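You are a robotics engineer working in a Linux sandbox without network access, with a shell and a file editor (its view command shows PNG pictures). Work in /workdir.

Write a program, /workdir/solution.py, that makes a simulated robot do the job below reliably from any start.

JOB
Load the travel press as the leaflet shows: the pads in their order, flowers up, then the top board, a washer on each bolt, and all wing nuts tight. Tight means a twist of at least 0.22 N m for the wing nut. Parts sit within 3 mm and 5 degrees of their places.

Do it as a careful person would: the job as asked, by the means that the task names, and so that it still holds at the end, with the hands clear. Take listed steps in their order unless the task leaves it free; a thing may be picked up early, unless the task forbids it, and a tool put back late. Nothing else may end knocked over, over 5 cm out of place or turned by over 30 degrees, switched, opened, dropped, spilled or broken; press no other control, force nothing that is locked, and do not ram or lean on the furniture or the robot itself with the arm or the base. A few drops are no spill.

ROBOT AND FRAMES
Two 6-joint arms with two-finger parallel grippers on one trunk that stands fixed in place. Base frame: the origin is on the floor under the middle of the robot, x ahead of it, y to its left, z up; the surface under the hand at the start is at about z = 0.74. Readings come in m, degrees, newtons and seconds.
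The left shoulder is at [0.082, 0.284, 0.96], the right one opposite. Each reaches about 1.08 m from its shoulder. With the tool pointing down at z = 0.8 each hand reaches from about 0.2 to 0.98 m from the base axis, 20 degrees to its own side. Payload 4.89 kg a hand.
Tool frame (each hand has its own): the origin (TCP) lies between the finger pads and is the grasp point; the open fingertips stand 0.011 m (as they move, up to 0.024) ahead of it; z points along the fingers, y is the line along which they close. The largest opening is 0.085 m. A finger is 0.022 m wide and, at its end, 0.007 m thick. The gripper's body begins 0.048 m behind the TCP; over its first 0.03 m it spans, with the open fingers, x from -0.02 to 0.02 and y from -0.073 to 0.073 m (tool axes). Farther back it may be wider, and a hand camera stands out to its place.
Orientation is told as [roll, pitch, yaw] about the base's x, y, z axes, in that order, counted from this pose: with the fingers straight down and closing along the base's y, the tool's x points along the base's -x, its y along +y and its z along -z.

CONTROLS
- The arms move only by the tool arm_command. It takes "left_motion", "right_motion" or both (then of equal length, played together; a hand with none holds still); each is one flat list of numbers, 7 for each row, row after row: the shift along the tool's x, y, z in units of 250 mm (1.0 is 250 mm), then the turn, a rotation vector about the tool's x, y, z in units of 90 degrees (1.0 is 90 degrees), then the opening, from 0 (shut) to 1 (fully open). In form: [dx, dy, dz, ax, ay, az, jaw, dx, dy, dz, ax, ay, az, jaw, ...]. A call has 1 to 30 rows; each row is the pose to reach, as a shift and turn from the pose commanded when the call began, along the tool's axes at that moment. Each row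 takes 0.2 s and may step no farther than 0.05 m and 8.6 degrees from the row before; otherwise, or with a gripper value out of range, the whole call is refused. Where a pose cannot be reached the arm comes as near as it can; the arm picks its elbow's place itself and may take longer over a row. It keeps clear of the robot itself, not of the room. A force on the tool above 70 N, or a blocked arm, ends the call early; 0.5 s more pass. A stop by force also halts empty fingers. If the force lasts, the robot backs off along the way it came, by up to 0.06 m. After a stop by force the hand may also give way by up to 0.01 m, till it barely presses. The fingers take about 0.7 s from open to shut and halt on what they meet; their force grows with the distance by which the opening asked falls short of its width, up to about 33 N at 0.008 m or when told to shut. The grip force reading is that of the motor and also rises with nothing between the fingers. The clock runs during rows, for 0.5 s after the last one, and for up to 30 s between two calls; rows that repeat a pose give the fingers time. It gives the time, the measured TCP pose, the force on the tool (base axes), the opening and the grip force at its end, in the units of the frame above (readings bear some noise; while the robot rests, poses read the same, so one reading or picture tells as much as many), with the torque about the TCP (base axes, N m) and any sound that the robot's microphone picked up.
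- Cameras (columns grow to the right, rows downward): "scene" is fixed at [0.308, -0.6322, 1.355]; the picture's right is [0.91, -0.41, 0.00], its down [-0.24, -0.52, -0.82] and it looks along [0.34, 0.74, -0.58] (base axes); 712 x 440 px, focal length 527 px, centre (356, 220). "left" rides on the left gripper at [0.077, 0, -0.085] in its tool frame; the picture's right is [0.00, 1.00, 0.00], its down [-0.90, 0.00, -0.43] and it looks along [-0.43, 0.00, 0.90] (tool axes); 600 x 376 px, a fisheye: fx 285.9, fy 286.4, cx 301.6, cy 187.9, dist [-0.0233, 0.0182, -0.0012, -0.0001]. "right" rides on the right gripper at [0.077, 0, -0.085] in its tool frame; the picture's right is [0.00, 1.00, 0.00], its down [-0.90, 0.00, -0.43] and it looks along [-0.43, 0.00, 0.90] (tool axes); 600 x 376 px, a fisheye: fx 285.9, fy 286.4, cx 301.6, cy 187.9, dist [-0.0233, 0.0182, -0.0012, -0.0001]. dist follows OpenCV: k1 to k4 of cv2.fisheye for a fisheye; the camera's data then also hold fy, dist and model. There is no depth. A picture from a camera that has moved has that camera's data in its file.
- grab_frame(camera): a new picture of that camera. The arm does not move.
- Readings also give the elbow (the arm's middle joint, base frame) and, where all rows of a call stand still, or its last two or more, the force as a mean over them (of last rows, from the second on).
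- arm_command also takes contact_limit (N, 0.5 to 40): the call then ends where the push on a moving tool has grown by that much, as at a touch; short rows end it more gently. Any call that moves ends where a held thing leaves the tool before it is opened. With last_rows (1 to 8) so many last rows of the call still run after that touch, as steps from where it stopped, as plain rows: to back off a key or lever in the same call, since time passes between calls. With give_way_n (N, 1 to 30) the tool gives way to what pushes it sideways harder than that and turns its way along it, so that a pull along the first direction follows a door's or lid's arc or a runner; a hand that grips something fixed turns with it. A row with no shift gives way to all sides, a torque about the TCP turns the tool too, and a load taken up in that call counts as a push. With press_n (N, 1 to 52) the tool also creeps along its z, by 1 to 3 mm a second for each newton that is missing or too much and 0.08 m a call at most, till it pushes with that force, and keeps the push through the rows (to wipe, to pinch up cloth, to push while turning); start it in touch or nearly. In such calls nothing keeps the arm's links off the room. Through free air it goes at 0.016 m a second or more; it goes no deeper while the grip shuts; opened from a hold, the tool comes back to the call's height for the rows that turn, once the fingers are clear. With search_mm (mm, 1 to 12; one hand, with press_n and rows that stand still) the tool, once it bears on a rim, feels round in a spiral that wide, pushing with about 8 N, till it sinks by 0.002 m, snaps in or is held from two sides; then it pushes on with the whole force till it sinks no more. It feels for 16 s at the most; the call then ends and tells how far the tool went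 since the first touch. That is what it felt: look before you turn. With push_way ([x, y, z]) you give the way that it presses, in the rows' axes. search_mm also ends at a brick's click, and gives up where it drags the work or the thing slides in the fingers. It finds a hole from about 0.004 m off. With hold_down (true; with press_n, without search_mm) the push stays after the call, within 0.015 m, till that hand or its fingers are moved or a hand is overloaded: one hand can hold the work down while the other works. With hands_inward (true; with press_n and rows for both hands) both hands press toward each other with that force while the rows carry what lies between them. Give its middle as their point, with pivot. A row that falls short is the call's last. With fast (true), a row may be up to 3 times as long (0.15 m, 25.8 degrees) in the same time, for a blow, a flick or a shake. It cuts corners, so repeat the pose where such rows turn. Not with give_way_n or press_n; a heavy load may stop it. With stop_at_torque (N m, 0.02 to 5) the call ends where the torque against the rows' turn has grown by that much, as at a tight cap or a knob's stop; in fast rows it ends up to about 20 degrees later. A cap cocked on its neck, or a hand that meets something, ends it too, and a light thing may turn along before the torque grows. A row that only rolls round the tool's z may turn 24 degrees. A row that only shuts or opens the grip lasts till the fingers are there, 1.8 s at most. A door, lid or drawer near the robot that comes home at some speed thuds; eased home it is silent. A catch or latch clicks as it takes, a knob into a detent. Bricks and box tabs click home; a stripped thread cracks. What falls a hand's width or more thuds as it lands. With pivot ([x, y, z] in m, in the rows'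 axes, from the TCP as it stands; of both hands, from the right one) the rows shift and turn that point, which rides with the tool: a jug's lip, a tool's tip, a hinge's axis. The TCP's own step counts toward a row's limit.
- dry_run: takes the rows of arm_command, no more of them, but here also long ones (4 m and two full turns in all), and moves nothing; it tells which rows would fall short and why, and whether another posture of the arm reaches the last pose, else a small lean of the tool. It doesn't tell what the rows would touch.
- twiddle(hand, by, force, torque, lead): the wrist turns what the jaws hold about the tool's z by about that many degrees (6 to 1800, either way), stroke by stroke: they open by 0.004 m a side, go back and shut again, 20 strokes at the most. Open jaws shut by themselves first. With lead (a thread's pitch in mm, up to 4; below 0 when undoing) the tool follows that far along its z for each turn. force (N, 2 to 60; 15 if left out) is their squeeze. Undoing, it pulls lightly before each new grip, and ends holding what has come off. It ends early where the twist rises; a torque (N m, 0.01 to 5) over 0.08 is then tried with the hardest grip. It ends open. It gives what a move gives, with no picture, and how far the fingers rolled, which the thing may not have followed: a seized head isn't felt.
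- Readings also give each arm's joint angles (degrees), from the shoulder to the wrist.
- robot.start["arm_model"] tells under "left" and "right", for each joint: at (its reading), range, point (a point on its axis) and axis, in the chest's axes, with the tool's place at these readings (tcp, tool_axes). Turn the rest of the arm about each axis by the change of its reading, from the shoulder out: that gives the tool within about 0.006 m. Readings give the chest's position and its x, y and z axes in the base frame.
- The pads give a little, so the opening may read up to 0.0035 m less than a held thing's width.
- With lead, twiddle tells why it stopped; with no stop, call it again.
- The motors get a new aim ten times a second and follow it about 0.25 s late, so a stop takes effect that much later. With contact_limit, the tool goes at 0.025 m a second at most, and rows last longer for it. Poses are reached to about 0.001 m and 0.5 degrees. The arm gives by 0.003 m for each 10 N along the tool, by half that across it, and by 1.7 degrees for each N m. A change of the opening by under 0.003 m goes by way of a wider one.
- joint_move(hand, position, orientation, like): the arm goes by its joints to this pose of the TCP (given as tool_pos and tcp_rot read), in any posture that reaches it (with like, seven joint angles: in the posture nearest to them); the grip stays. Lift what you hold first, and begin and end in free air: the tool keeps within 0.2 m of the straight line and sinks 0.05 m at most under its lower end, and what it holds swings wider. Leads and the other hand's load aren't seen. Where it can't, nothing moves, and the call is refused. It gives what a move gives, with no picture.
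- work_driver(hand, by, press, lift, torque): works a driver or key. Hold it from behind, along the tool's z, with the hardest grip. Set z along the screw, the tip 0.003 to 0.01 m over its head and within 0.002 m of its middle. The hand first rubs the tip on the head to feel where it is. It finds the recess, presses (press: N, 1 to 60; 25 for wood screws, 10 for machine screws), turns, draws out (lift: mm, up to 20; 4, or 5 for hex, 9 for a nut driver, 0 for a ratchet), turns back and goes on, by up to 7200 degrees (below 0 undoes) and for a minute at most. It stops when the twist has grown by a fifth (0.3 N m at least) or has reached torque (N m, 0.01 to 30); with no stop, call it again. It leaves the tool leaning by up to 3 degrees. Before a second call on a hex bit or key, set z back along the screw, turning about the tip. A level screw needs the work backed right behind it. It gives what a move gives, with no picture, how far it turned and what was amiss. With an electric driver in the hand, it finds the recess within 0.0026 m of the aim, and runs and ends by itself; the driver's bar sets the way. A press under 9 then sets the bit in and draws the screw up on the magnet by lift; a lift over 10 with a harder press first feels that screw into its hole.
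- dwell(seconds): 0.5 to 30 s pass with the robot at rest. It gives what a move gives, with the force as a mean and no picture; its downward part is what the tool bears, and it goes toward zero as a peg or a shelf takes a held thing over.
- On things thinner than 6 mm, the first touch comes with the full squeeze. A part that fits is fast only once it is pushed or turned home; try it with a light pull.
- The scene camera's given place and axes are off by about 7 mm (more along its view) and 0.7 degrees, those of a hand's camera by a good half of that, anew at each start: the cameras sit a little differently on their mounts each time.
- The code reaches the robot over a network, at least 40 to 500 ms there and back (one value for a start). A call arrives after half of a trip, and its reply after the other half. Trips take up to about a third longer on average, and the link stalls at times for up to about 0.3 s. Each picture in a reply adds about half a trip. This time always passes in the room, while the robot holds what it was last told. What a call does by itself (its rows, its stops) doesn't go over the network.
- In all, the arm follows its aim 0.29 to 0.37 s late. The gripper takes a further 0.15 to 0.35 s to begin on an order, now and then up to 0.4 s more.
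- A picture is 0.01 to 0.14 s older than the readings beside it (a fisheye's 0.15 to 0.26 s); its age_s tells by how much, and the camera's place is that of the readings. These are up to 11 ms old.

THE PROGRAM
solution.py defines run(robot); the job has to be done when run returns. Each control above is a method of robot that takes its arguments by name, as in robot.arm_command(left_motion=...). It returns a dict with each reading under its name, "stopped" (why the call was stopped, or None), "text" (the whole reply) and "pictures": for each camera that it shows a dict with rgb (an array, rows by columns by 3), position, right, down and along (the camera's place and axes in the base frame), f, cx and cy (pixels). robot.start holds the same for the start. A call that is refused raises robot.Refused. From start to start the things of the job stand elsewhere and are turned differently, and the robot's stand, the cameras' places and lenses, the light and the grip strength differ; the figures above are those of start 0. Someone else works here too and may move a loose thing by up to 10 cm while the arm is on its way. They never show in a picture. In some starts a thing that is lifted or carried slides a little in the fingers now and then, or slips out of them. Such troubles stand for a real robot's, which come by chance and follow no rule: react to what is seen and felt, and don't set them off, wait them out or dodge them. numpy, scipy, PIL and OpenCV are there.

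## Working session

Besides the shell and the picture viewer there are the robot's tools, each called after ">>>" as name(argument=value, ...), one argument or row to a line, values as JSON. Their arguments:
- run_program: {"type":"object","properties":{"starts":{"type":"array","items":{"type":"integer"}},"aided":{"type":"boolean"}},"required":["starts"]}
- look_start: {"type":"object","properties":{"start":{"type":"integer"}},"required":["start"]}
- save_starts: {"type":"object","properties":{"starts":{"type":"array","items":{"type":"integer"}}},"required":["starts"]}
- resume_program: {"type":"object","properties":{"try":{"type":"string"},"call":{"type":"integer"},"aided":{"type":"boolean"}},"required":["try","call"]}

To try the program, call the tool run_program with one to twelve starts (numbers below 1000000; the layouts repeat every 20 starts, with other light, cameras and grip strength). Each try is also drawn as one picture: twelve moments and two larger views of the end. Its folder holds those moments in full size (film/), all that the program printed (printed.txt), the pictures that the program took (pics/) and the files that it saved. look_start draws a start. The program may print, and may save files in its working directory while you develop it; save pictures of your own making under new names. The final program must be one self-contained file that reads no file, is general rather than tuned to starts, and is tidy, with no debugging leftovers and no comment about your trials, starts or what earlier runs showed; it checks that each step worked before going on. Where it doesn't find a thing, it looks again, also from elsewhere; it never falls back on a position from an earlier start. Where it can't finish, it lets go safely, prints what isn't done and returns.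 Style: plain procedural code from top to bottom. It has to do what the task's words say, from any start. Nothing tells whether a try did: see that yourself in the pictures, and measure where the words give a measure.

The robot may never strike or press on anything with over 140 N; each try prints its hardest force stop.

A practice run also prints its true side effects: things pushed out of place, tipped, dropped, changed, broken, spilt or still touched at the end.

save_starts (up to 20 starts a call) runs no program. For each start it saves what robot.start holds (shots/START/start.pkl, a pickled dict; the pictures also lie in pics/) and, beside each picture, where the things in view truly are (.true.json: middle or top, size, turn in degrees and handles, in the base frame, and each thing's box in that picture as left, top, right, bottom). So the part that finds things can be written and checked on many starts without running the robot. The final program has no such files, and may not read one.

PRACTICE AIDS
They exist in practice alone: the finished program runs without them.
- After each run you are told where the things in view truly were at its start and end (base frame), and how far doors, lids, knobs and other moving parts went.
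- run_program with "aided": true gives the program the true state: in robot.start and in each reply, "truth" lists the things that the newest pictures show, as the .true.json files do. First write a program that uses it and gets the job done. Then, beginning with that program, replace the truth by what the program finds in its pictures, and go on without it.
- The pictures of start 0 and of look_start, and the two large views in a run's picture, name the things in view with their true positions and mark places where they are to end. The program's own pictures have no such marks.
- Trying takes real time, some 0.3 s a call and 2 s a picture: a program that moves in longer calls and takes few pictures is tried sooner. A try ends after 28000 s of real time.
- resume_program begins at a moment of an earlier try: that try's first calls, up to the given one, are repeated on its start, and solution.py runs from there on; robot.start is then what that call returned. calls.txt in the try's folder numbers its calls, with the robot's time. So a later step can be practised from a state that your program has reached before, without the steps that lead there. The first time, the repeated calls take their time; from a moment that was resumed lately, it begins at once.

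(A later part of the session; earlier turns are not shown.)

>>> run_program(
  starts=[412,400,402,403,407,408,409,410,413,414,418,432],
)

```text
start 412: the program ran to its end; ended at 1698 s after 956 calls; force stops 0; side effects: none; picture: runs/046_start412/film.png
truly, at the start (base frame, m): green blotting pad middle [0.577, 0.3, 0.775], turned -87.0 degrees; yellow blotting pad middle [0.42, 0.455, 0.775], turned -94.0 degrees; pink blotting pad middle [0.577, 0.455, 0.775], turned -88.0 degrees; blue blotting pad middle [0.42, 0.3, 0.775], turned -92.0 degrees; white blotting pad middle [0.577, -0.215, 0.775], turned -86.0 degrees; travel press top middle [0.57, -0.055, 0.765], turned -90.0 degrees; washer middle [0.448, -0.02, 0.758], turned -90.0 degrees; washer middle [0.448, -0.086, 0.758], turned -90.0 degrees; washer middle [0.448, -0.152, 0.758], turned -90.0 degrees; washer middle [0.448, -0.218, 0.758], turned -90.0 degrees; wing nut middle [0.344, 0.022, 0.759], turned 158.0 degrees; wing nut middle [0.343, 0.107, 0.759], turned -109.0 degrees; wing nut middle [0.534, -0.325, 0.747], turned -3.0 degrees; wing nut middle [0.502, -0.238, 0.759], turned -110.0 degrees; travel press base middle [0.502, 0.12, 0.777], turned -90.0 degrees; travel press leaflet middle [0.801, 0.046, 0.873], turned -93.0 degrees
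truly, at the end (base frame, m): green blotting pad middle [0.506, 0.124, 0.766], turned -91.0 degrees; yellow blotting pad middle [0.506, 0.123, 0.77], turned -92.0 degrees; pink blotting pad middle [0.506, 0.12, 0.774], turned -92.0 degrees; blue blotting pad middle [0.505, 0.12, 0.778], turned -92.0 degrees; white blotting pad middle [0.506, 0.121, 0.782], turned -92.0 degrees; travel press top middle [0.506, 0.122, 0.8], turned -92.0 degrees; washer middle [0.449, 0.071, 0.795], turned -100.0 degrees; washer middle [0.562, 0.174, 0.795], turned -92.0 degrees; washer middle [0.557, 0.066, 0.795], turned -88.0 degrees; washer middle [0.454, 0.178, 0.795], turned -98.0 degrees; wing nut middle [0.562, 0.174, 0.806], turned -144.0 degrees; wing nut middle [0.45, 0.07, 0.806], turned 18.0 degrees; wing nut middle [0.454, 0.178, 0.806], turned -161.0 degrees; wing nut middle [0.557, 0.066, 0.806], turned 45.0 degrees
lay_top - the fingers met something on the way down
The press is loaded. Its nuts bore 0.49, 0.46, 0.54, 0.42 N m.

start 400: the program ran to its end; ended at 1548 s after 894 calls; force stops 0; side effects: none; picture: runs/046_start400/film.png
truly, at the start (base frame, m): green blotting pad middle [0.727, 0.3, 0.775], turned -87.0 degrees; yellow blotting pad middle [0.57, 0.455, 0.775], turned -94.0 degrees; pink blotting pad middle [0.727, 0.455, 0.775], turned -88.0 degrees; blue blotting pad middle [0.57, 0.3, 0.775], turned -92.0 degrees; white blotting pad middle [0.727, -0.215, 0.775], turned -86.0 degrees; travel press top middle [0.72, -0.055, 0.765], turned -90.0 degrees; washer middle [0.598, -0.02, 0.758], turned -90.0 degrees; washer middle [0.598, -0.086, 0.758], turned -90.0 degrees; washer middle [0.598, -0.152, 0.758],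 turned -90.0 degrees; washer middle [0.598, -0.218, 0.758], turned -90.0 degrees; wing nut middle [0.519, 0.16, 0.759], turned 35.0 degrees; wing nut middle [0.667, -0.298, 0.759], turned 136.0 degrees; wing nut middle [0.483, -0.082, 0.75], turned -114.0 degrees; wing nut middle [0.503, 0.031, 0.759], turned -100.0 degrees; travel press work board middle [0.652, 0.12, 0.756], turned -90.0 degrees; travel press base middle [0.652, 0.12, 0.777], turned -90.0 degrees
truly, at the end (base frame, m): green blotting pad middle [0.654, 0.133, 0.766], turned -94.0 degrees; yellow blotting pad middle [0.654, 0.132, 0.77], turned -95.0 degrees; pink blotting pad middle [0.654, 0.13, 0.774], turned -93.0 degrees; blue blotting pad middle [0.653, 0.131, 0.778], turned -93.0 degrees; travel press top middle [0.653, 0.13, 0.8], turned -93.0 degrees; washer middle [0.597, 0.081, 0.795], turned -97.0 degrees; washer middle [0.705, 0.075, 0.795], turned -71.0 degrees; washer middle [0.71, 0.182, 0.795], turned -97.0 degrees; washer middle [0.603, 0.188, 0.795], turned -86.0 degrees; wing nut middle [0.705, 0.074, 0.806], turned 46.0 degrees; wing nut middle [0.603, 0.188, 0.806], turned -150.0 degrees; wing nut middle [0.597, 0.081, 0.806], turned 49.0 degrees; wing nut middle [0.711, 0.182, 0.806], turned -19.0 degrees
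The press is loaded. Its nuts bore 0.57, 0.36, 0.38, 0.36 N m.

start 402: the program ran to its end; ended at 1782 s after 1010 calls; force stops 0; side effects: none; picture: runs/046_start402/film.png
truly, at the start (base frame, m): green blotting pad middle [0.627, 0.25, 0.775], turned -87.0 degrees; yellow blotting pad middle [0.47, 0.405, 0.775], turned -94.0 degrees; pink blotting pad middle [0.627, 0.405, 0.775], turned -88.0 degrees; blue blotting pad middle [0.47, 0.25, 0.775], turned -92.0 degrees; white blotting pad middle [0.627, -0.265, 0.775], turned -86.0 degrees; travel press top middle [0.62, -0.105, 0.765], turned -90.0 degrees; washer middle [0.498, -0.07, 0.758], turned -90.0 degrees; washer middle [0.498, -0.136, 0.758], turned -90.0 degrees; washer middle [0.498, -0.202, 0.758], turned -90.0 degrees; washer middle [0.498, -0.268, 0.758], turned -90.0 degrees; wing nut middle [0.374, -0.257, 0.75], turned 175.0 degrees; wing nut middle [0.448, -0.063, 0.759], turned -71.0 degrees; wing nut middle [0.364, -0.335, 0.75], turned -112.0 degrees; wing nut middle [0.411, 0.029, 0.759], turned -135.0 degrees; travel press work board middle [0.552, 0.07, 0.756], turned -90.0 degrees; travel press base middle [0.552, 0.07, 0.777], turned -90.0 degrees
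truly, at the end (base frame, m): green blotting pad middle [0.557, 0.076, 0.766], turned -93.0 degrees; yellow blotting pad middle [0.557, 0.072, 0.77], turned -92.0 degrees; pink blotting pad middle [0.556, 0.072, 0.774], turned -93.0 degrees; blue blotting pad middle [0.557, 0.076, 0.778], turned -92.0 degrees; travel press top middle [0.556, 0.074, 0.8], turned -93.0 degrees; washer middle [0.5, 0.024, 0.795], turned -87.0 degrees; washer middle [0.614, 0.126, 0.795], turned -93.0 degrees; washer middle [0.608, 0.019, 0.795], turned -86.0 degrees; washer middle [0.506, 0.13, 0.795], turned -114.0 degrees; wing nut middle [0.613, 0.126, 0.806], turned -169.0 degrees; wing nut middle [0.505, 0.131, 0.806], turned 2.0 degrees; wing nut middle [0.608, 0.018, 0.806], turned -17.0 degrees; wing nut middle [0.5, 0.023, 0.806], turned 8.0 degrees
start_nut (1, 1) - the fingers missed the part
start_nut (1, -1) - the part slipped
The press is loaded. Its nuts bore 0.48, 0.39, 0.42, 0.41 N m.

start 403: the program ran to its end; ended at 1739 s after 927 calls; force stops 0; side effects: none; picture: runs/046_start403/film.png
truly, at the start (base frame, m): green blotting pad middle [0.677, 0.2, 0.775], turned -87.0 degrees; yellow blotting pad middle [0.52, 0.355, 0.775], turned -94.0 degrees; pink blotting pad middle [0.677, 0.355, 0.775], turned -88.0 degrees; blue blotting pad middle [0.52, 0.2, 0.775], turned -92.0 degrees; white blotting pad middle [0.677, -0.315, 0.775], turned -86.0 degrees; travel press top middle [0.67, -0.155, 0.765], turned -90.0 degrees; washer middle [0.548, -0.12, 0.758], turned -90.0 degrees; washer middle [0.548, -0.186, 0.758], turned -90.0 degrees; washer middle [0.548, -0.252, 0.758], turned -90.0 degrees; washer middle [0.548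, -0.318, 0.758], turned -90.0 degrees; wing nut middle [0.617, -0.248, 0.759], turned -176.0 degrees; wing nut middle [0.478, -0.32, 0.759], turned -113.0 degrees; wing nut middle [0.542, -0.072, 0.759], turned 0.0 degrees; wing nut middle [0.477, -0.073, 0.759], turned -120.0 degrees; travel press work board middle [0.602, 0.02, 0.756], turned -90.0 degrees; travel press base middle [0.602, 0.02, 0.777], turned -90.0 degrees
truly, at the end (base frame, m): green blotting pad middle [0.605, 0.025, 0.766], turned -92.0 degrees; yellow blotting pad middle [0.605, 0.022, 0.77], turned -93.0 degrees; pink blotting pad middle [0.605, 0.022, 0.774], turned -93.0 degrees; blue blotting pad middle [0.605, 0.022, 0.778], turned -93.0 degrees; travel press top middle [0.605, 0.024, 0.8], turned -92.0 degrees; washer middle [0.549, -0.027, 0.795], turned -88.0 degrees; washer middle [0.553, 0.08, 0.795], turned -101.0 degrees; washer middle [0.657, -0.031, 0.795], turned -100.0 degrees; washer middle [0.661, 0.077, 0.795], turned -92.0 degrees; wing nut middle [0.549, -0.028, 0.806], turned 1.0 degrees; wing nut middle [0.553, 0.08, 0.806], turned 24.0 degrees; wing nut middle [0.661, 0.076, 0.806], turned 26.0 degrees; wing nut middle [0.657, -0.032, 0.806], turned 13.0 degrees
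The press is loaded. Its nuts bore 0.43, 0.42, 0.41, 0.45 N m.

start 407: the program ran to its end; ended at 1752 s after 921 calls; force stops 0; side effects: none; picture: runs/046_start407/film.png
truly, at the start (base frame, m): green blotting pad middle [0.677, 0.2, 0.775], turned -87.0 degrees; yellow blotting pad middle [0.52, 0.355, 0.775], turned -94.0 degrees; pink blotting pad middle [0.677, 0.355, 0.775], turned -88.0 degrees; blue blotting pad middle [0.52, 0.2, 0.775], turned -92.0 degrees; white blotting pad middle [0.677, -0.315, 0.775], turned -86.0 degrees; travel press top middle [0.67, -0.155, 0.765], turned -90.0 degrees; washer middle [0.548, -0.12, 0.758], turned -90.0 degrees; washer middle [0.548, -0.186, 0.758], turned -90.0 degrees; washer middle [0.548, -0.252, 0.758], turned -90.0 degrees; washer middle [0.548, -0.318, 0.758], turned -90.0 degrees; wing nut middle [0.451, -0.123, 0.759], turned 6.0 degrees; wing nut middle [0.417, -0.081, 0.75], turned -171.0 degrees; wing nut middle [0.656, -0.417, 0.75], turned 91.0 degrees; wing nut middle [0.417, -0.195, 0.75], turned -30.0 degrees; travel press base middle [0.602, 0.02, 0.777], turned -90.0 degrees; travel press work board middle [0.602, 0.02, 0.756], turned -90.0 degrees
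truly, at the end (base frame, m): green blotting pad middle [0.603, 0.02, 0.766], turned -92.0 degrees; yellow blotting pad middle [0.603, 0.02, 0.77], turned -93.0 degrees; pink blotting pad middle [0.603, 0.016, 0.774], turned -93.0 degrees; blue blotting pad middle [0.603, 0.016, 0.778], turned -93.0 degrees; travel press top middle [0.604, 0.018, 0.8], turned -93.0 degrees; washer middle [0.659, 0.07, 0.795], turned -92.0 degrees; washer middle [0.552, 0.074, 0.795], turned -102.0 degrees; washer middle [0.655, -0.037, 0.795], turned -101.0 degrees; washer middle [0.547, -0.033, 0.795], turned -85.0 degrees; wing nut middle [0.551, 0.075, 0.806], turned -12.0 degrees; wing nut middle [0.659, 0.07, 0.806], turned -176.0 degrees; wing nut middle [0.655, -0.038, 0.806], turned -152.0 degrees; wing nut middle [0.547, -0.033, 0.806], turned 8.0 degrees
The press is loaded. Its nuts bore 0.39, 0.44, 0.40, 0.49 N m.

start 408: the program ran to its end; ended at 1963 s after 1124 calls; force stops 0; side effects: none; picture: runs/046_start408/film.png
truly, at the start (base frame, m): green blotting pad middle [0.677, 0.2, 0.775], turned -87.0 degrees; yellow blotting pad middle [0.52, 0.355, 0.775], turned -94.0 degrees; pink blotting pad middle [0.677, 0.355, 0.775], turned -88.0 degrees; blue blotting pad middle [0.52, 0.2, 0.775], turned -92.0 degrees; white blotting pad middle [0.677, -0.315, 0.775], turned -86.0 degrees; travel press top middle [0.67, -0.155, 0.765], turned -90.0 degrees; washer middle [0.548, -0.12, 0.758], turned -90.0 degrees; washer middle [0.548, -0.186, 0.758], turned -90.0 degrees; washer middle [0.548, -0.252, 0.758], turned -90.0 degrees; washer middle [0.548, -0.318, 0.758], turned -90.0 degrees; wing nut middle [0.457, -0.105, 0.759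], turned -30.0 degrees; wing nut middle [0.454, -0.053, 0.759], turned 127.0 degrees; wing nut middle [0.592, -0.415, 0.75], turned -31.0 degrees; wing nut middle [0.548, -0.364, 0.759], turned 143.0 degrees; travel press work board middle [0.602, 0.02, 0.756], turned -90.0 degrees; travel press base middle [0.602, 0.02, 0.777], turned -90.0 degrees
truly, at the end (base frame, m): green blotting pad middle [0.621, 0.029, 0.766], turned -93.0 degrees; yellow blotting pad middle [0.62, 0.03, 0.77], turned -91.0 degrees; pink blotting pad middle [0.62, 0.029, 0.774], turned -92.0 degrees; blue blotting pad middle [0.62, 0.028, 0.778], turned -93.0 degrees; travel press top middle [0.619, 0.029, 0.8], turned -92.0 degrees; washer middle [0.564, -0.022, 0.795], turned -85.0 degrees; washer middle [0.675, 0.081, 0.795], turned -116.0 degrees; washer middle [0.672, -0.026, 0.795], turned -122.0 degrees; washer middle [0.568, 0.086, 0.795], turned -100.0 degrees; wing nut middle [0.676, 0.082, 0.806], turned 28.0 degrees; wing nut middle [0.568, 0.086, 0.806], turned 140.0 degrees; wing nut middle [0.672, -0.026, 0.806], turned 4.0 degrees; wing nut middle [0.564, -0.022, 0.806], turned -152.0 degrees
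lay_top - the part slipped
The press is loaded. Its nuts bore 0.40, 0.38, 0.53, 0.38 N m.

start 409: the program ran to its end; ended at 2358 s after 1189 calls; force stops 0; side effects: none; picture: runs/046_start409/film.png
truly, at the start (base frame, m): green blotting pad middle [0.627, 0.3, 0.775], turned -87.0 degrees; yellow blotting pad middle [0.47, 0.455, 0.775], turned -94.0 degrees; pink blotting pad middle [0.627, 0.455, 0.775], turned -88.0 degrees; blue blotting pad middle [0.47, 0.3, 0.775], turned -92.0 degrees; white blotting pad middle [0.627, -0.215, 0.775], turned -86.0 degrees; travel press top middle [0.62, -0.055, 0.765], turned -90.0 degrees; washer middle [0.498, -0.02, 0.758], turned -90.0 degrees; washer middle [0.498, -0.086, 0.758], turned -90.0 degrees; washer middle [0.498, -0.152, 0.758], turned -90.0 degrees; washer middle [0.498, -0.218, 0.758], turned -90.0 degrees; wing nut middle [0.441, 0.207, 0.759], turned -72.0 degrees; wing nut middle [0.639, -0.319, 0.747], turned -39.0 degrees; wing nut middle [0.442, -0.189, 0.759], turned -49.0 degrees; wing nut middle [0.443, -0.316, 0.75], turned 3.0 degrees; travel press work board middle [0.552, 0.12, 0.756], turned -90.0 degrees; travel press base middle [0.552, 0.12, 0.777], turned -90.0 degrees
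truly, at the end (base frame, m): green blotting pad middle [0.559, 0.119, 0.766], turned -92.0 degrees; yellow blotting pad middle [0.559, 0.116, 0.77], turned -92.0 degrees; pink blotting pad middle [0.559, 0.115, 0.774], turned -92.0 degrees; blue blotting pad middle [0.559, 0.115, 0.778], turned -92.0 degrees; white blotting pad middle [0.561, 0.117, 0.782], turned -92.0 degrees; travel press top middle [0.559, 0.118, 0.8], turned -93.0 degrees; washer middle [0.503, 0.067, 0.795], turned -101.0 degrees; washer middle [0.508, 0.173, 0.795], turned -103.0 degrees; washer middle [0.615, 0.169, 0.795], turned -95.0 degrees; washer middle [0.611, 0.061, 0.795], turned -89.0 degrees; wing nut middle [0.611, 0.061, 0.806], turned 37.0 degrees; wing nut middle [0.503, 0.066, 0.806], turned -77.0 degrees; wing nut middle [0.616, 0.169, 0.806], turned 31.0 degrees; wing nut middle [0.508, 0.174, 0.806], turned -161.0 degrees
start_nut (1, 1) - the fingers missed the part
start_nut (-1, -1) - the part slipped
start_nut (-1, -1) - the fingers missed the part
The press is loaded. Its nuts bore 0.40, 0.45, 0.38, 0.43 N m.

start 410: the program ran to its end; ended at 1817 s after 954 calls; force stops 0; side effects: none; picture: runs/046_start410/film.png
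truly, at the start (base frame, m): green blotting pad middle [0.727, 0.25, 0.775], turned -87.0 degrees; yellow blotting pad middle [0.57, 0.405, 0.775], turned -94.0 degrees; pink blotting pad middle [0.727, 0.405, 0.775], turned -88.0 degrees; blue blotting pad middle [0.57, 0.25, 0.775], turned -92.0 degrees; white blotting pad middle [0.727, -0.265, 0.775], turned -86.0 degrees; travel press top middle [0.72, -0.105, 0.765], turned -90.0 degrees; washer middle [0.598, -0.07, 0.758], turned -90.0 degrees; washer middle [0.598, -0.136, 0.758], turned -90.0 degrees; washer middle [0.598, -0.202, 0.758], turned -90.0 degrees; washer middle [0.598, -0.268, 0.758], turned -90.0 degrees; wing nut middle [0.519, 0.137, 0.759], turned 58.0 degrees; wing nut middle [0.468, -0.071, 0.75], turned -31.0 degrees; wing nut middle [0.613, -0.339, 0.759], turned 27.0 degrees; wing nut middle [0.564, -0.151, 0.759], turned 92.0 degrees; travel press base middle [0.652, 0.07, 0.777], turned -90.0 degrees; travel press work board middle [0.652, 0.07, 0.756], turned -90.0 degrees
truly, at the end (base frame, m): green blotting pad middle [0.653, 0.072, 0.766], turned -92.0 degrees; yellow blotting pad middle [0.653, 0.072, 0.77], turned -92.0 degrees; pink blotting pad middle [0.653, 0.072, 0.774], turned -92.0 degrees; blue blotting pad middle [0.652, 0.069, 0.778], turned -93.0 degrees; travel press top middle [0.651, 0.07, 0.8], turned -93.0 degrees; washer middle [0.703, 0.015, 0.795], turned -86.0 degrees; washer middle [0.708, 0.122, 0.795], turned -94.0 degrees; washer middle [0.601, 0.127, 0.795], turned -85.0 degrees; washer middle [0.595, 0.02, 0.795], turned -85.0 degrees; wing nut middle [0.595, 0.02, 0.806], turned 163.0 degrees; wing nut middle [0.601, 0.128, 0.806], turned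 21.0 degrees; wing nut middle [0.709, 0.122, 0.806], turned 166.0 degrees; wing nut middle [0.703, 0.014, 0.806], turned -161.0 degrees
lay_pad blue - the part slipped
lay_top - the part slipped
The press is loaded. Its nuts bore 0.65, 0.36, 0.39, 0.44 N m.

start 413: the program ran to its end; ended at 388 s after 138 calls; force stops 0; side effects: none; picture: runs/046_start413/film.png
truly, at the start (base frame, m): green blotting pad middle [0.62, 0.267, 0.775], turned -42.0 degrees; yellow blotting pad middle [0.4, 0.265, 0.775], turned -49.0 degrees; pink blotting pad middle [0.511, 0.376, 0.775], turned -43.0 degrees; blue blotting pad middle [0.509, 0.156, 0.775], turned -47.0 degrees; white blotting pad middle [0.984, -0.098, 0.775], turned -41.0 degrees; travel press top middle [0.866, 0.011, 0.765], turned -45.0 degrees; washer middle [0.755, -0.051, 0.758], turned -45.0 degrees; washer middle [0.802, -0.098, 0.758], turned -45.0 degrees; washer middle [0.849, -0.144, 0.758], turned -45.0 degrees; washer middle [0.895, -0.191, 0.758], turned -45.0 degrees; wing nut middle [0.895, -0.303, 0.759], turned -52.0 degrees; wing nut middle [1.012, -0.212, 0.75], turned 45.0 degrees; wing nut middle [0.74, -0.213, 0.747], turned -71.0 degrees; wing nut middle [0.931, -0.228, 0.759], turned 144.0 degrees; travel press leaflet middle [0.83, 0.385, 0.873], turned -37.0 degrees; travel press work board middle [0.694, 0.086, 0.756], turned -45.0 degrees
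truly, at the end (base frame, m): green blotting pad middle [0.638, 0.249, 0.775], turned -45.0 degrees; yellow blotting pad middle [0.401, 0.265, 0.775], turned -49.0 degrees; pink blotting pad middle [0.512, 0.376, 0.775], turned -43.0 degrees; blue blotting pad middle [0.51, 0.155, 0.775], turned -47.0 degrees; white blotting pad middle [0.985, -0.099, 0.775], turned -41.0 degrees; travel press top middle [0.867, 0.01, 0.765], turned -45.0 degrees; washer middle [0.756, -0.052, 0.758], turned -45.0 degrees; washer middle [0.803, -0.098, 0.758], turned -45.0 degrees; washer middle [0.849, -0.145, 0.758], turned -45.0 degrees; washer middle [0.896, -0.192, 0.758], turned -45.0 degrees; wing nut middle [0.896, -0.304, 0.759], turned -52.0 degrees; wing nut middle [1.012, -0.212, 0.75], turned 45.0 degrees; wing nut middle [0.74, -0.213, 0.747], turned -71.0 degrees; wing nut middle [0.932, -0.229, 0.759], turned 144.0 degrees; travel press leaflet middle [0.83, 0.385, 0.873], turned -37.0 degrees
lay_pad green - the fingers met something beside it
lay_pad green - the fingers met something beside it
lay_pad green - the fingers met something beside it
lay_pad green - the fingers met something beside it
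lay_pad green - the fingers met something beside it
lay_pad green - the fingers met something beside it
Not done (the fingers met something beside it): the green pad, the yellow pad, the pink pad, the blue pad, the white pad, the top board, washer 1, washer 2, washer 3, washer 4, nut 1, nut 2, nut 3, nut 4, tightening

start 414: the program ran to its end; ended at 1555 s after 888 calls; force stops 0; side effects: none; picture: runs/046_start414/film.png
truly, at the start (base frame, m): green blotting pad middle [0.627, 0.3, 0.775], turned -87.0 degrees; yellow blotting pad middle [0.47, 0.455, 0.775], turned -94.0 degrees; pink blotting pad middle [0.627, 0.455, 0.775], turned -88.0 degrees; blue blotting pad middle [0.47, 0.3, 0.775], turned -92.0 degrees; white blotting pad middle [0.627, -0.215, 0.775], turned -86.0 degrees; travel press top middle [0.62, -0.055, 0.765], turned -90.0 degrees; washer middle [0.498, -0.02, 0.758], turned -90.0 degrees; washer middle [0.498, -0.086, 0.758], turned -90.0 degrees; washer middle [0.498, -0.152, 0.758], turned -90.0 degrees; washer middle [0.498, -0.218, 0.758], turned -90.0 degrees; wing nut middle [0.373, -0.028, 0.75], turned -102.0 degrees; wing nut middle [0.402, -0.1, 0.759], turned -12.0 degrees; wing nut middle [0.411, -0.298, 0.759], turned -12.0 degrees; wing nut middle [0.447, -0.192, 0.759], turned -36.0 degrees; flower t-shirt middle [0.894, -0.359, 0.772], its own corners (two of the hem, then the upper outer ends) [[0.973, -0.355, 0.741], [0.901, -0.363, 0.741], [0.845, -0.261, 0.741], [0.949, -0.436, 0.741]], the middle of its top edge [0.81, -0.336, 0.745], 21% lying open; travel press work board middle [0.552, 0.12, 0.756], turned -90.0 degrees
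truly, at the end (base frame, m): green blotting pad middle [0.553, 0.121, 0.766], turned -92.0 degrees; yellow blotting pad middle [0.553, 0.117, 0.77], turned -92.0 degrees; pink blotting pad middle [0.553, 0.117, 0.774], turned -93.0 degrees; blue blotting pad middle [0.553, 0.117, 0.778], turned -93.0 degrees; white blotting pad middle [0.554, 0.118, 0.782], turned -93.0 degrees; travel press top middle [0.554, 0.119, 0.8], turned -93.0 degrees; washer middle [0.497, 0.068, 0.795], turned -98.0 degrees; washer middle [0.61, 0.171, 0.795], turned -93.0 degrees; washer middle [0.605, 0.063, 0.795], turned -100.0 degrees; washer middle [0.502, 0.175, 0.795], turned -91.0 degrees; wing nut middle [0.497, 0.067, 0.806], turned 36.0 degrees; wing nut middle [0.502, 0.175, 0.806], turned 30.0 degrees; wing nut middle [0.61, 0.171, 0.806], turned 32.0 degrees; wing nut middle [0.605, 0.063, 0.806], turned 39.0 degrees
The press is loaded. Its nuts bore 0.38, 0.40, 0.39, 0.37 N m.

start 418: the program ran to its end; ended at 1565 s after 952 calls; force stops 0; side effects: none; picture: runs/046_start418/film.png
truly, at the start (base frame, m): green blotting pad middle [0.577, 0.15, 0.775], turned -87.0 degrees; yellow blotting pad middle [0.42, 0.305, 0.775], turned -94.0 degrees; pink blotting pad middle [0.577, 0.305, 0.775], turned -88.0 degrees; blue blotting pad middle [0.42, 0.15, 0.775], turned -92.0 degrees; white blotting pad middle [0.577, -0.365, 0.775], turned -86.0 degrees; travel press top middle [0.57, -0.205, 0.765], turned -90.0 degrees; washer middle [0.448, -0.17, 0.758], turned -90.0 degrees; washer middle [0.448, -0.236, 0.758], turned -90.0 degrees; washer middle [0.448, -0.302, 0.758], turned -90.0 degrees; washer middle [0.448, -0.368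, 0.758], turned -90.0 degrees; wing nut middle [0.309, -0.343, 0.75], turned 76.0 degrees; wing nut middle [0.399, 0.005, 0.759], turned 136.0 degrees; wing nut middle [0.325, -0.149, 0.75], turned -8.0 degrees; wing nut middle [0.5, -0.463, 0.752], turned -82.0 degrees; travel press leaflet middle [0.781, 0.006, 0.873], turned -90.0 degrees; travel press work board middle [0.502, -0.03, 0.756], turned -90.0 degrees
truly, at the end (base frame, m): green blotting pad middle [0.501, -0.028, 0.766], turned -90.0 degrees; yellow blotting pad middle [0.5, -0.032, 0.77], turned -91.0 degrees; pink blotting pad middle [0.5, -0.032, 0.774], turned -90.0 degrees; blue blotting pad middle [0.501, -0.032, 0.778], turned -90.0 degrees; travel press top middle [0.501, -0.03, 0.8], turned -91.0 degrees; washer middle [0.554, -0.085, 0.795], turned -90.0 degrees; washer middle [0.554, 0.024, 0.795], turned -91.0 degrees; washer middle [0.446, -0.084, 0.795], turned -90.0 degrees; washer middle [0.447, 0.024, 0.795], turned -92.0 degrees; wing nut middle [0.317, -0.44, 0.75], turned 77.0 degrees; wing nut middle [0.447, 0.024, 0.808], turned -62.0 degrees; wing nut middle [0.555, 0.024, 0.808], turned -180.0 degrees; wing nut middle [0.554, -0.084, 0.808], turned 171.0 degrees; flower t-shirt middle [0.844, -0.509, 0.772], its own corners (two of the hem, then the upper outer ends) [[0.923, -0.505, 0.741], [0.851, -0.513, 0.741], [0.795, -0.411, 0.741], [0.899, -0.586, 0.741]], the middle of its top edge [0.76, -0.486, 0.745], 21% lying open
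start_nut (-1, -1) - no more nuts are in sight
start_nut (-1, -1) - no more nuts are in sight
start_nut (-1, -1) - no more nuts are in sight
start_nut (-1, -1) - no more nuts are in sight
start_nut (-1, -1) - no more nuts are in sight
start_nut (-1, -1) - no more nuts are in sight
Not done (no more nuts are in sight): nut 4, tightening

start 432: the program ran to its end; ended at 1993 s after 941 calls; force stops 0; side effects: none; picture: runs/046_start432/film.png
truly, at the start (base frame, m): green blotting pad middle [0.577, 0.3, 0.775], turned -87.0 degrees; yellow blotting pad middle [0.42, 0.455, 0.775], turned -94.0 degrees; pink blotting pad middle [0.577, 0.455, 0.775], turned -88.0 degrees; blue blotting pad middle [0.42, 0.3, 0.775], turned -92.0 degrees; white blotting pad middle [0.577, -0.215, 0.775], turned -86.0 degrees; travel press top middle [0.57, -0.055, 0.765], turned -90.0 degrees; washer middle [0.448, -0.02, 0.758], turned -90.0 degrees; washer middle [0.448, -0.086, 0.758], turned -90.0 degrees; washer middle [0.448, -0.152, 0.758], turned -90.0 degrees; washer middle [0.448, -0.218, 0.758], turned -90.0 degrees; wing nut middle [0.344, 0.022, 0.759], turned 158.0 degrees; wing nut middle [0.343, 0.107, 0.759], turned -109.0 degrees; wing nut middle [0.534, -0.325, 0.747], turned -3.0 degrees; wing nut middle [0.502, -0.238, 0.759], turned -110.0 degrees; travel press work board middle [0.502, 0.12, 0.756], turned -90.0 degrees; travel press leaflet middle [0.801, 0.046, 0.873], turned -93.0 degrees
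truly, at the end (base frame, m): green blotting pad middle [0.5, 0.118, 0.766], turned -92.0 degrees; yellow blotting pad middle [0.5, 0.118, 0.77], turned -92.0 degrees; pink blotting pad middle [0.5, 0.117, 0.774], turned -92.0 degrees; blue blotting pad middle [0.499, 0.114, 0.778], turned -93.0 degrees; travel press top middle [0.5, 0.116, 0.8], turned -92.0 degrees; washer middle [0.552, 0.06, 0.795], turned -102.0 degrees; washer middle [0.448, 0.172, 0.795], turned -86.0 degrees; washer middle [0.556, 0.169, 0.795], turned -93.0 degrees; washer middle [0.444, 0.064, 0.795], turned -100.0 degrees; wing nut middle [0.556, 0.168, 0.806], turned -148.0 degrees; wing nut middle [0.444, 0.065, 0.806], turned 38.0 degrees; wing nut middle [0.448, 0.173, 0.806], turned 32.0 degrees; wing nut middle [0.552, 0.06, 0.806], turned -131.0 degrees
The press is loaded. Its nuts bore 0.36, 0.38, 0.40, 0.43 N m.
```

```bash
cd /workdir && for d in runs/046_*; do f=$(ls -tr $d/pics | head -1); l=$(ls -tr $d/pics | tail -1); echo $d $(stat -c %y $d/pics/$f | cut -c12-19) $(stat -c %y $d/pics/$l | cut -c12-19) $(stat -c %y $d/film.png | cut -c12-19) $(ls $d/pics/*.png | wc -l); done; nproc; cat runs/046_start413/calls.txt | cut -c1-260 | head -70
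```

```text
runs/046_start400 00:00:00 00:00:00 00:00:00 101
runs/046_start402 00:00:00 00:00:00 00:00:00 128
runs/046_start403 00:00:00 00:00:00 00:00:00 112
runs/046_start407 00:00:00 00:00:00 00:00:00 103
runs/046_start408 00:00:00 00:00:00 00:00:00 130
runs/046_start409 00:00:00 00:00:00 00:00:00 146
runs/046_start410 00:00:00 00:00:00 00:00:00 104
runs/046_start412 00:00:00 00:00:00 00:00:00 107
runs/046_start413 00:00:00 00:00:00 00:00:00 26
runs/046_start414 00:00:00 00:00:00 00:00:00 100
runs/046_start418 00:00:00 00:00:00 00:00:00 174
runs/046_start432 00:00:00 00:00:00 00:00:00 106
2
1 0.2 s grab_frame
2 2.2 s dry_run
3 6.8 s arm_command
4 8.1 s dwell
5 8.4 s grab_frame
6 8.9 s dry_run
7 11.9 s arm_command
8 13.2 s dwell
9 13.5 s grab_frame
10 13.9 s dry_run
11 17.9 s arm_command
12 19.2 s dwell
13 19.5 s grab_frame
14 20.0 s dry_run
15 23.4 s arm_command
16 24.7 s dwell
17 25.0 s grab_frame
18 25.4 s dry_run
19 28.9 s arm_command
20 30.1 s dwell
21 30.4 s grab_frame
22 30.9 s dry_run
23 33.1 s arm_command
24 34.4 s dwell
25 34.7 s grab_frame
26 35.2 s dry_run
27 41.0 s arm_command
28 42.3 s dwell
29 42.6 s grab_frame
30 43.1 s dry_run
31 46.1 s arm_command
32 47.4 s dwell
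33 47.7 s grab_frame
34 48.1 s dry_run
35 50.8 s arm_command
36 52.0 s dwell
37 52.3 s grab_frame
38 52.8 s dry_run
39 55.6 s arm_command
40 56.9 s dwell
41 57.2 s grab_frame
42 57.7 s dry_run
43 60.2 s arm_command
44 61.5 s dwell
45 61.8 s grab_frame
46 62.3 s dry_run
47 66.7 s arm_command
48 69.1 s arm_command
49 70.4 s dwell
50 70.7 s grab_frame
51 71.1 s dry_run
52 76.2 s arm_command
53 77.5 s dwell
54 77.8 s grab_frame
55 78.2 s dry_run
56 84.2 s arm_command
57 85.4 s dwell
58 85.7 s grab_frame
59 116.2 s dry_run
60 120.6 s arm_command
61 121.9 s dwell
62 122.2 s grab_frame
63 125.2 s dry_run
64 127.6 s arm_command
65 128.9 s dwell
66 129.2 s grab_frame
67 158.5 s dry_run
68 158.8 s dry_run
69 161.6 s arm_command
70 164.5 s arm_command
```

```bash
cd /workdir && cat src/g_pads.py
```

```text
# ---------------------------------------------------------------- the pads

def tipped(pad, tilt, pivot):
    """The pose of a pad's underside with its near edge (toward -x) raised about a line at x = pivot."""
    return chain(pad, (np.array([pivot, 0, 0]) - ry(tilt) @ [pivot, 0, 0], ry(tilt)))


def pinch(pad, hold, lead, slack=0.0):
    """The row whose lower finger touches a pad's near edge, with the fingers steeper than the pad by lead."""
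    jaw = (PAD_THICK + slack + hold["depth"] * np.sin(np.radians(lead))) / np.cos(np.radians(lead))
    along, _, up = (rz(hold["swing"]) @ ry(lead)).T
    position = [-PAD_HALF, hold["offset"], 0] + up * jaw / 2 - along * (tip(jaw) - hold["depth"])
    rot = np.array([np.cross(hold["roll"] * up, along), hold["roll"] * up, along]).T
    return (*chain(pad, (position, rot)), jaw)


def picking_way(face, hold):
    """Rows that reach under a pad's edge and tip it up, wedged between the closing fingers."""
    pad = chain(face, (-UP * PAD_THICK, rz(hold["side"])))
    rise = -np.degrees(np.arcsin(pad[1][2, 0]))
    lead, tilt = max(hold["slope"] - rise, 5), max(hold["tilt"] - rise, 2)
    under = pinch(raised(pad, -0.002), hold, lead, 0.006)
    way = [(under[0] - pad[1][:, 0] * (hold["depth"] * np.cos(np.radians(lead)) + 0.005), *under[1:]), under]
    return way + [pinch(tipped(pad, tilt * share, STAND_HALF), hold, lead + (2 - lead) * share) for share in np.linspace(0, 1, 7)]


def laying_way(hold):
    """Rows that set a pad's far edge on the stack and let its near edge down between the bolts."""
    tilt, place = hold["tilt"] + 3, kit["press"] + [0, 0, hold["side"] + hold["turn"]]
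    back = 0.012 * (1 - np.cos(np.radians(tilt))) + PAD_THICK * np.sin(np.radians(tilt)) - 0.001
    toward = rz(place[2])[:, 0]
    way = [(*pinch(tipped(flat(place - toward * (back + more), kit["stack"] + over), tilt, PAD_HALF), hold, 0)[:2], 0.0)
           for more, over in ((0.004, BOLT_HEIGHT + 0.012 - kit["stack"]), (0.004, 0.003), (0, 0.001))]
    for share in np.linspace(0, 1, 7):
        pad = tipped(flat(place - toward * back * (1 - share), kit["stack"]), tilt + (7 - tilt) * share, PAD_HALF)
        way.append(pinch(pad, hold, 38 * share, 0.007))
    return way + [(way[-1][0] - toward * 0.02, *way[-1][1:])]


def choose_hold(name, face):
    """The plainest choice of hand, edge and slope that leaves room for taking a pad and for laying it; or None."""
    def awkwardness(hold):
        sideways = sum(abs(wrap(yaw + hold["side"] + turn + SIDE[hold["hand"]] * 75)) for turn in (0, hold["turn"]))
        return (50 * abs(hold["offset"]) + (hold["slope"] - 45) / 15 + (hold["tilt"] - 21) / 20 + 3 * bool(hold["turn"])
                + sideways / 70 + 0.5 * (hold["roll"] == SIDE[hold["hand"]])
                + 9 * (kit["tried"].count((name, hold["hand"], hold["side"], hold["turn"])) > 2))

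    yaw = bearing(face[1][:, 0])
    options = dict(hand=SIDE, side=(0, 90, -90), roll=(1, -1), turn=(0, 90, -90, 180), slope=(45, 52, 58), tilt=(21, 27, 33, 39),
                   offset=(0, 0.01, -0.01, 0.018, -0.018), depth=[0.016], swing=[0])
    choices = sorted((dict(zip(options, values)) for values in itertools.product(*options.values())), key=awkwardness)
    for room, most, ignored in ((0.005, 2.7, ()), (0.002, 3.4, ()), (0.002, 7, ()), (0.0005, 99, ("nut",))):
        for hold in (hold for hold in choices if awkwardness(hold) < most):
            hand, picking, laying = hold["hand"], picking_way(face, hold), laying_way(hold)
            rows = [picking[0], picking[5], picking[-1], laying[0], laying[2], laying[-1]]
            but = (name, *ignored)
            if (all(reachable(hand, row) for row in rows)
                    and all(clearance(hand, row[:2], row[2], but) > room for row in rows[:3])
                    and all(clearance(hand, row[:2], row[2], (*but, "press")) > room for row in rows[3:])
                    and allowed(hand, way_to(hand, rows[0][:2])[:-3:3] + rows)):
                return hold
    return None


def measure_hold(view, hold):
    """Find in a picture by the other hand how the pad sits in the fingers."""
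    def face(numbers):
        seat = dict(hold, offset=numbers[0], depth=numbers[1], swing=numbers[2])
        tool = pinch((np.zeros(3), np.eye(3)), seat, 0)[:2]
        sagged = (np.array([-0.05, 0, 0]) + ry(numbers[3]) @ [0.05, 0, PAD_THICK], ry(numbers[3]))
        return chain(measured(hold["hand"]), relative(tool, sagged))

    guess, best = np.array([hold["offset"], hold["depth"], hold["swing"], 0]), (None, 0)
    for deeper, swing in itertools.product((0, -0.007, 0.007), (0, -8, 8, -16, 16)):
        if best[1] < 0.85:
            best = max(best, fit([view], [view["image"]], lambda n, view: placed(face(n), PAD_EDGE), guess + [0, deeper, swing, 0],
                                 [0.004, 0.004, 4, 1.5], (10, 6, 3, 2)), key=lambda each: each[1])
    if best[1] > 0.6:
        hold.update(zip(("offset", "depth", "swing"), best[0]))
    return best[1] > 0.6


def draw_back(face, home):
    """Draw a pad some way back to its pose on its stand, with two fingertips on its face."""
    off = (face[0] - home[0]) * [1, 1, 0]
    way, swing = unit(off) * min(length(off), 0.044), bearing(home[1][:, 0]) - bearing(face[1][:, 0])
    spot = face[0] + UP * tip(0) - unit(off - face[1][:, 2] * (off @ face[1][:, 2])) * min(length(off - way / 2), 0.042)
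    poses = [(hand, upright(spot, bearing(way) + turn)) for hand in hands_for(spot) for turn in (0, 180, 90, -90)]
    hand, pose, later = first_allowed((hand, pose, (spot - way, rz(swing) @ pose[1])) for hand, pose in poses if strain(hand, pose) < 120)
    travel(hand, raised(pose, 0.015), 0.028)
    sink(hand, 0.019 + max(spot[2] - tip(0) - home[0][2], 0), 0.002)
    move(hand, arms[hand]["pose"][0] - way, later[1], step=0.004, turn=3, press_n=4)
    shift(hand, UP * 0.02, step=0.005)


def in_press(face, thickness):
    """Whether a pad or the top board lies level on the stack, where the bolts hold it in its place."""
    miss = inner(flat(kit["press"], kit["stack"] + thickness), face[0])
    return length(miss) < 0.01 and abs(miss[2]) < 0.005 and tilt_of(face[1]) < 5


def take_pad(name, face):
    """Pinch a pad's edge and lift it; one that has slid is first drawn back onto its stand. Gives the hold."""
    home = flat(kit["stands"].get(name, kit["sheets"][name][0]), STAND_HEIGHT + PAD_THICK)
    for draws in range(8):
        slid = draws < 5 and gap_between(face, home) > 0.012 and length(face[0] - home[0]) < 0.075
        hold = None if slid else choose_hold(name, face)
        if hold or gap_between(face, home) < 0.004:
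            break
        draw_back(face, home)
        face = locate_sheet(name)
    if not hold:
        raise Mishap("no hand finds room to take it")
    kit["tried"].append((name, hold["hand"], hold["side"], hold["turn"]))
    hand, way = hold["hand"], picking_way(face, hold)
    make_room(hand, way)
    travel(hand, raised(way[0], 0.025), way[0][2])
    if sink(hand, 0.025, 0.005, 4) or move(hand, *way[1], step=0.004, contact_limit=4):
        move(hand, *raised(way[0], 0.003), step=0.006)
        raise Mishap("the fingers met something beside it")
    try:
        if hold["tilt"] < 30:  # shutting anew from ajar gives the full squeeze, but a steep pad would slide meanwhile
            play(hand, rows_along(hand, way[2:]))
            play(hand, rows_along(hand, [(None, None, 0.0085), (None, None, 0.0)]))
        else:
            play(hand, rows_along(hand, way[2:6] + [(*row[:2], 0.0) for row in way[6:]]))
        grasp(hand, PAD_THICK)
    except Mishap:
        play(hand, rows_along(hand, way[::-1], 0.006))
        raise
    arms[hand]["way back"] = way[::-1]
    shift(hand, UP * 0.03, step=0.012)
    return hold


def set_pad_down(hold):
    """Carry a pad over the press, where the other hand's camera sees both, and let it down on the stack."""
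    hand, watcher = hold["hand"], OTHER[hold["hand"]]
    over = laying_way(hold)[0]
    waits = ((over[0] - rz(turn) @ unit(over[1][:, 2] * [1, 1, 0]) * 0.13, over[1]) for turn in (0, 45, -45, 90, -90))
    wait = next((pose for pose in waits if reachable(hand, pose) and allowed(hand, way_to(hand, pose))), over[:2])
    travel(hand, wait, height=0.21 if hold["turn"] else 0.14)
    locate_press([watcher], [row[:2] for row in laying_way(hold)[::5]])
    for _ in range(4):
        move(hand, *laying_way(hold)[0], step=0.02)
        if measure_hold(picture(watcher), hold) and gap_between(laying_way(hold)[0], arms[hand]["pose"]) < 0.008:
            break
    else:
        raise Mishap("it does not show well in the fingers")
    way = laying_way(hold)
    move(hand, *way[0], step=0.003)
    if move(hand, *way[1], step=0.005, contact_limit=3) and measured(hand)[0][2] > way[1][0][2] + 0.006:
        raise Mishap("it met a bolt")
    move(hand, *way[2], step=0.002)
    arms[hand]["load"] = None
    play(hand, rows_along(hand, way[3:-1]))
    move(hand, *way[-1], step=0.004)
    away = way[-1][0] + 3 * (way[-1][0] - way[-2][0]) + UP * 0.08, way[-1][1]
    away = away if allowed(hand, [(*away, None)]) else raised(way[-1], 0.08)
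    make_room(hand, [away], 0.15)
    move(hand, *away)


def lies_square(view):
    """Whether a pad's outline shows on the stack within 3 mm and 5 degrees of its place."""
    found = [fit([view], [view["image"]], lambda n, view: placed(flat(n, kit["stack"]), PAD_EDGE),
                 kit["press"] + rz(kit["press"][2] + way)[:, 0] * 0.0015, [0.001, 0.001, 2], (2, 2)) for way in range(0, 360, 90)]
    return any(share > 0.4 and length(place[:2] - kit["press"][:2]) < 0.003 and abs(place[2] - kit["press"][2]) < 5
               for place, share in found)


def check_layer(name, thickness):
    """See with the nearer hand that a pad or the top board lies square on the stack, and only then count it as laid."""
    before = {"laid": kit["laid"], "stack": kit["stack"], "sheets": {**kit["sheets"], name: (kit["press"], BOLT_HEIGHT)}}
    kit.update(laid=kit["laid"] + [name], stack=kit["stack"] + thickness)
    del kit["sheets"][name]
    hands = sorted(SIDE, key=lambda hand: length(posture(hand, arms[hand]["pose"])[0][:2] - kit["press"][:2]))
    try:
        view = locate_press(hands, facing=bearing(-arms[hands[0]]["pose"][1][:, 0]))
        if name in PAD_ORDER and not lies_square(view):
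            raise Mishap("it does not lie square on the press")
    except Mishap:
        kit.update(before)
        raise


def lay_pad(name):
    face = locate_sheet(name)
    if not in_press(face, PAD_THICK):
        set_pad_down(take_pad(name, face))
    check_layer(name, PAD_THICK)
```

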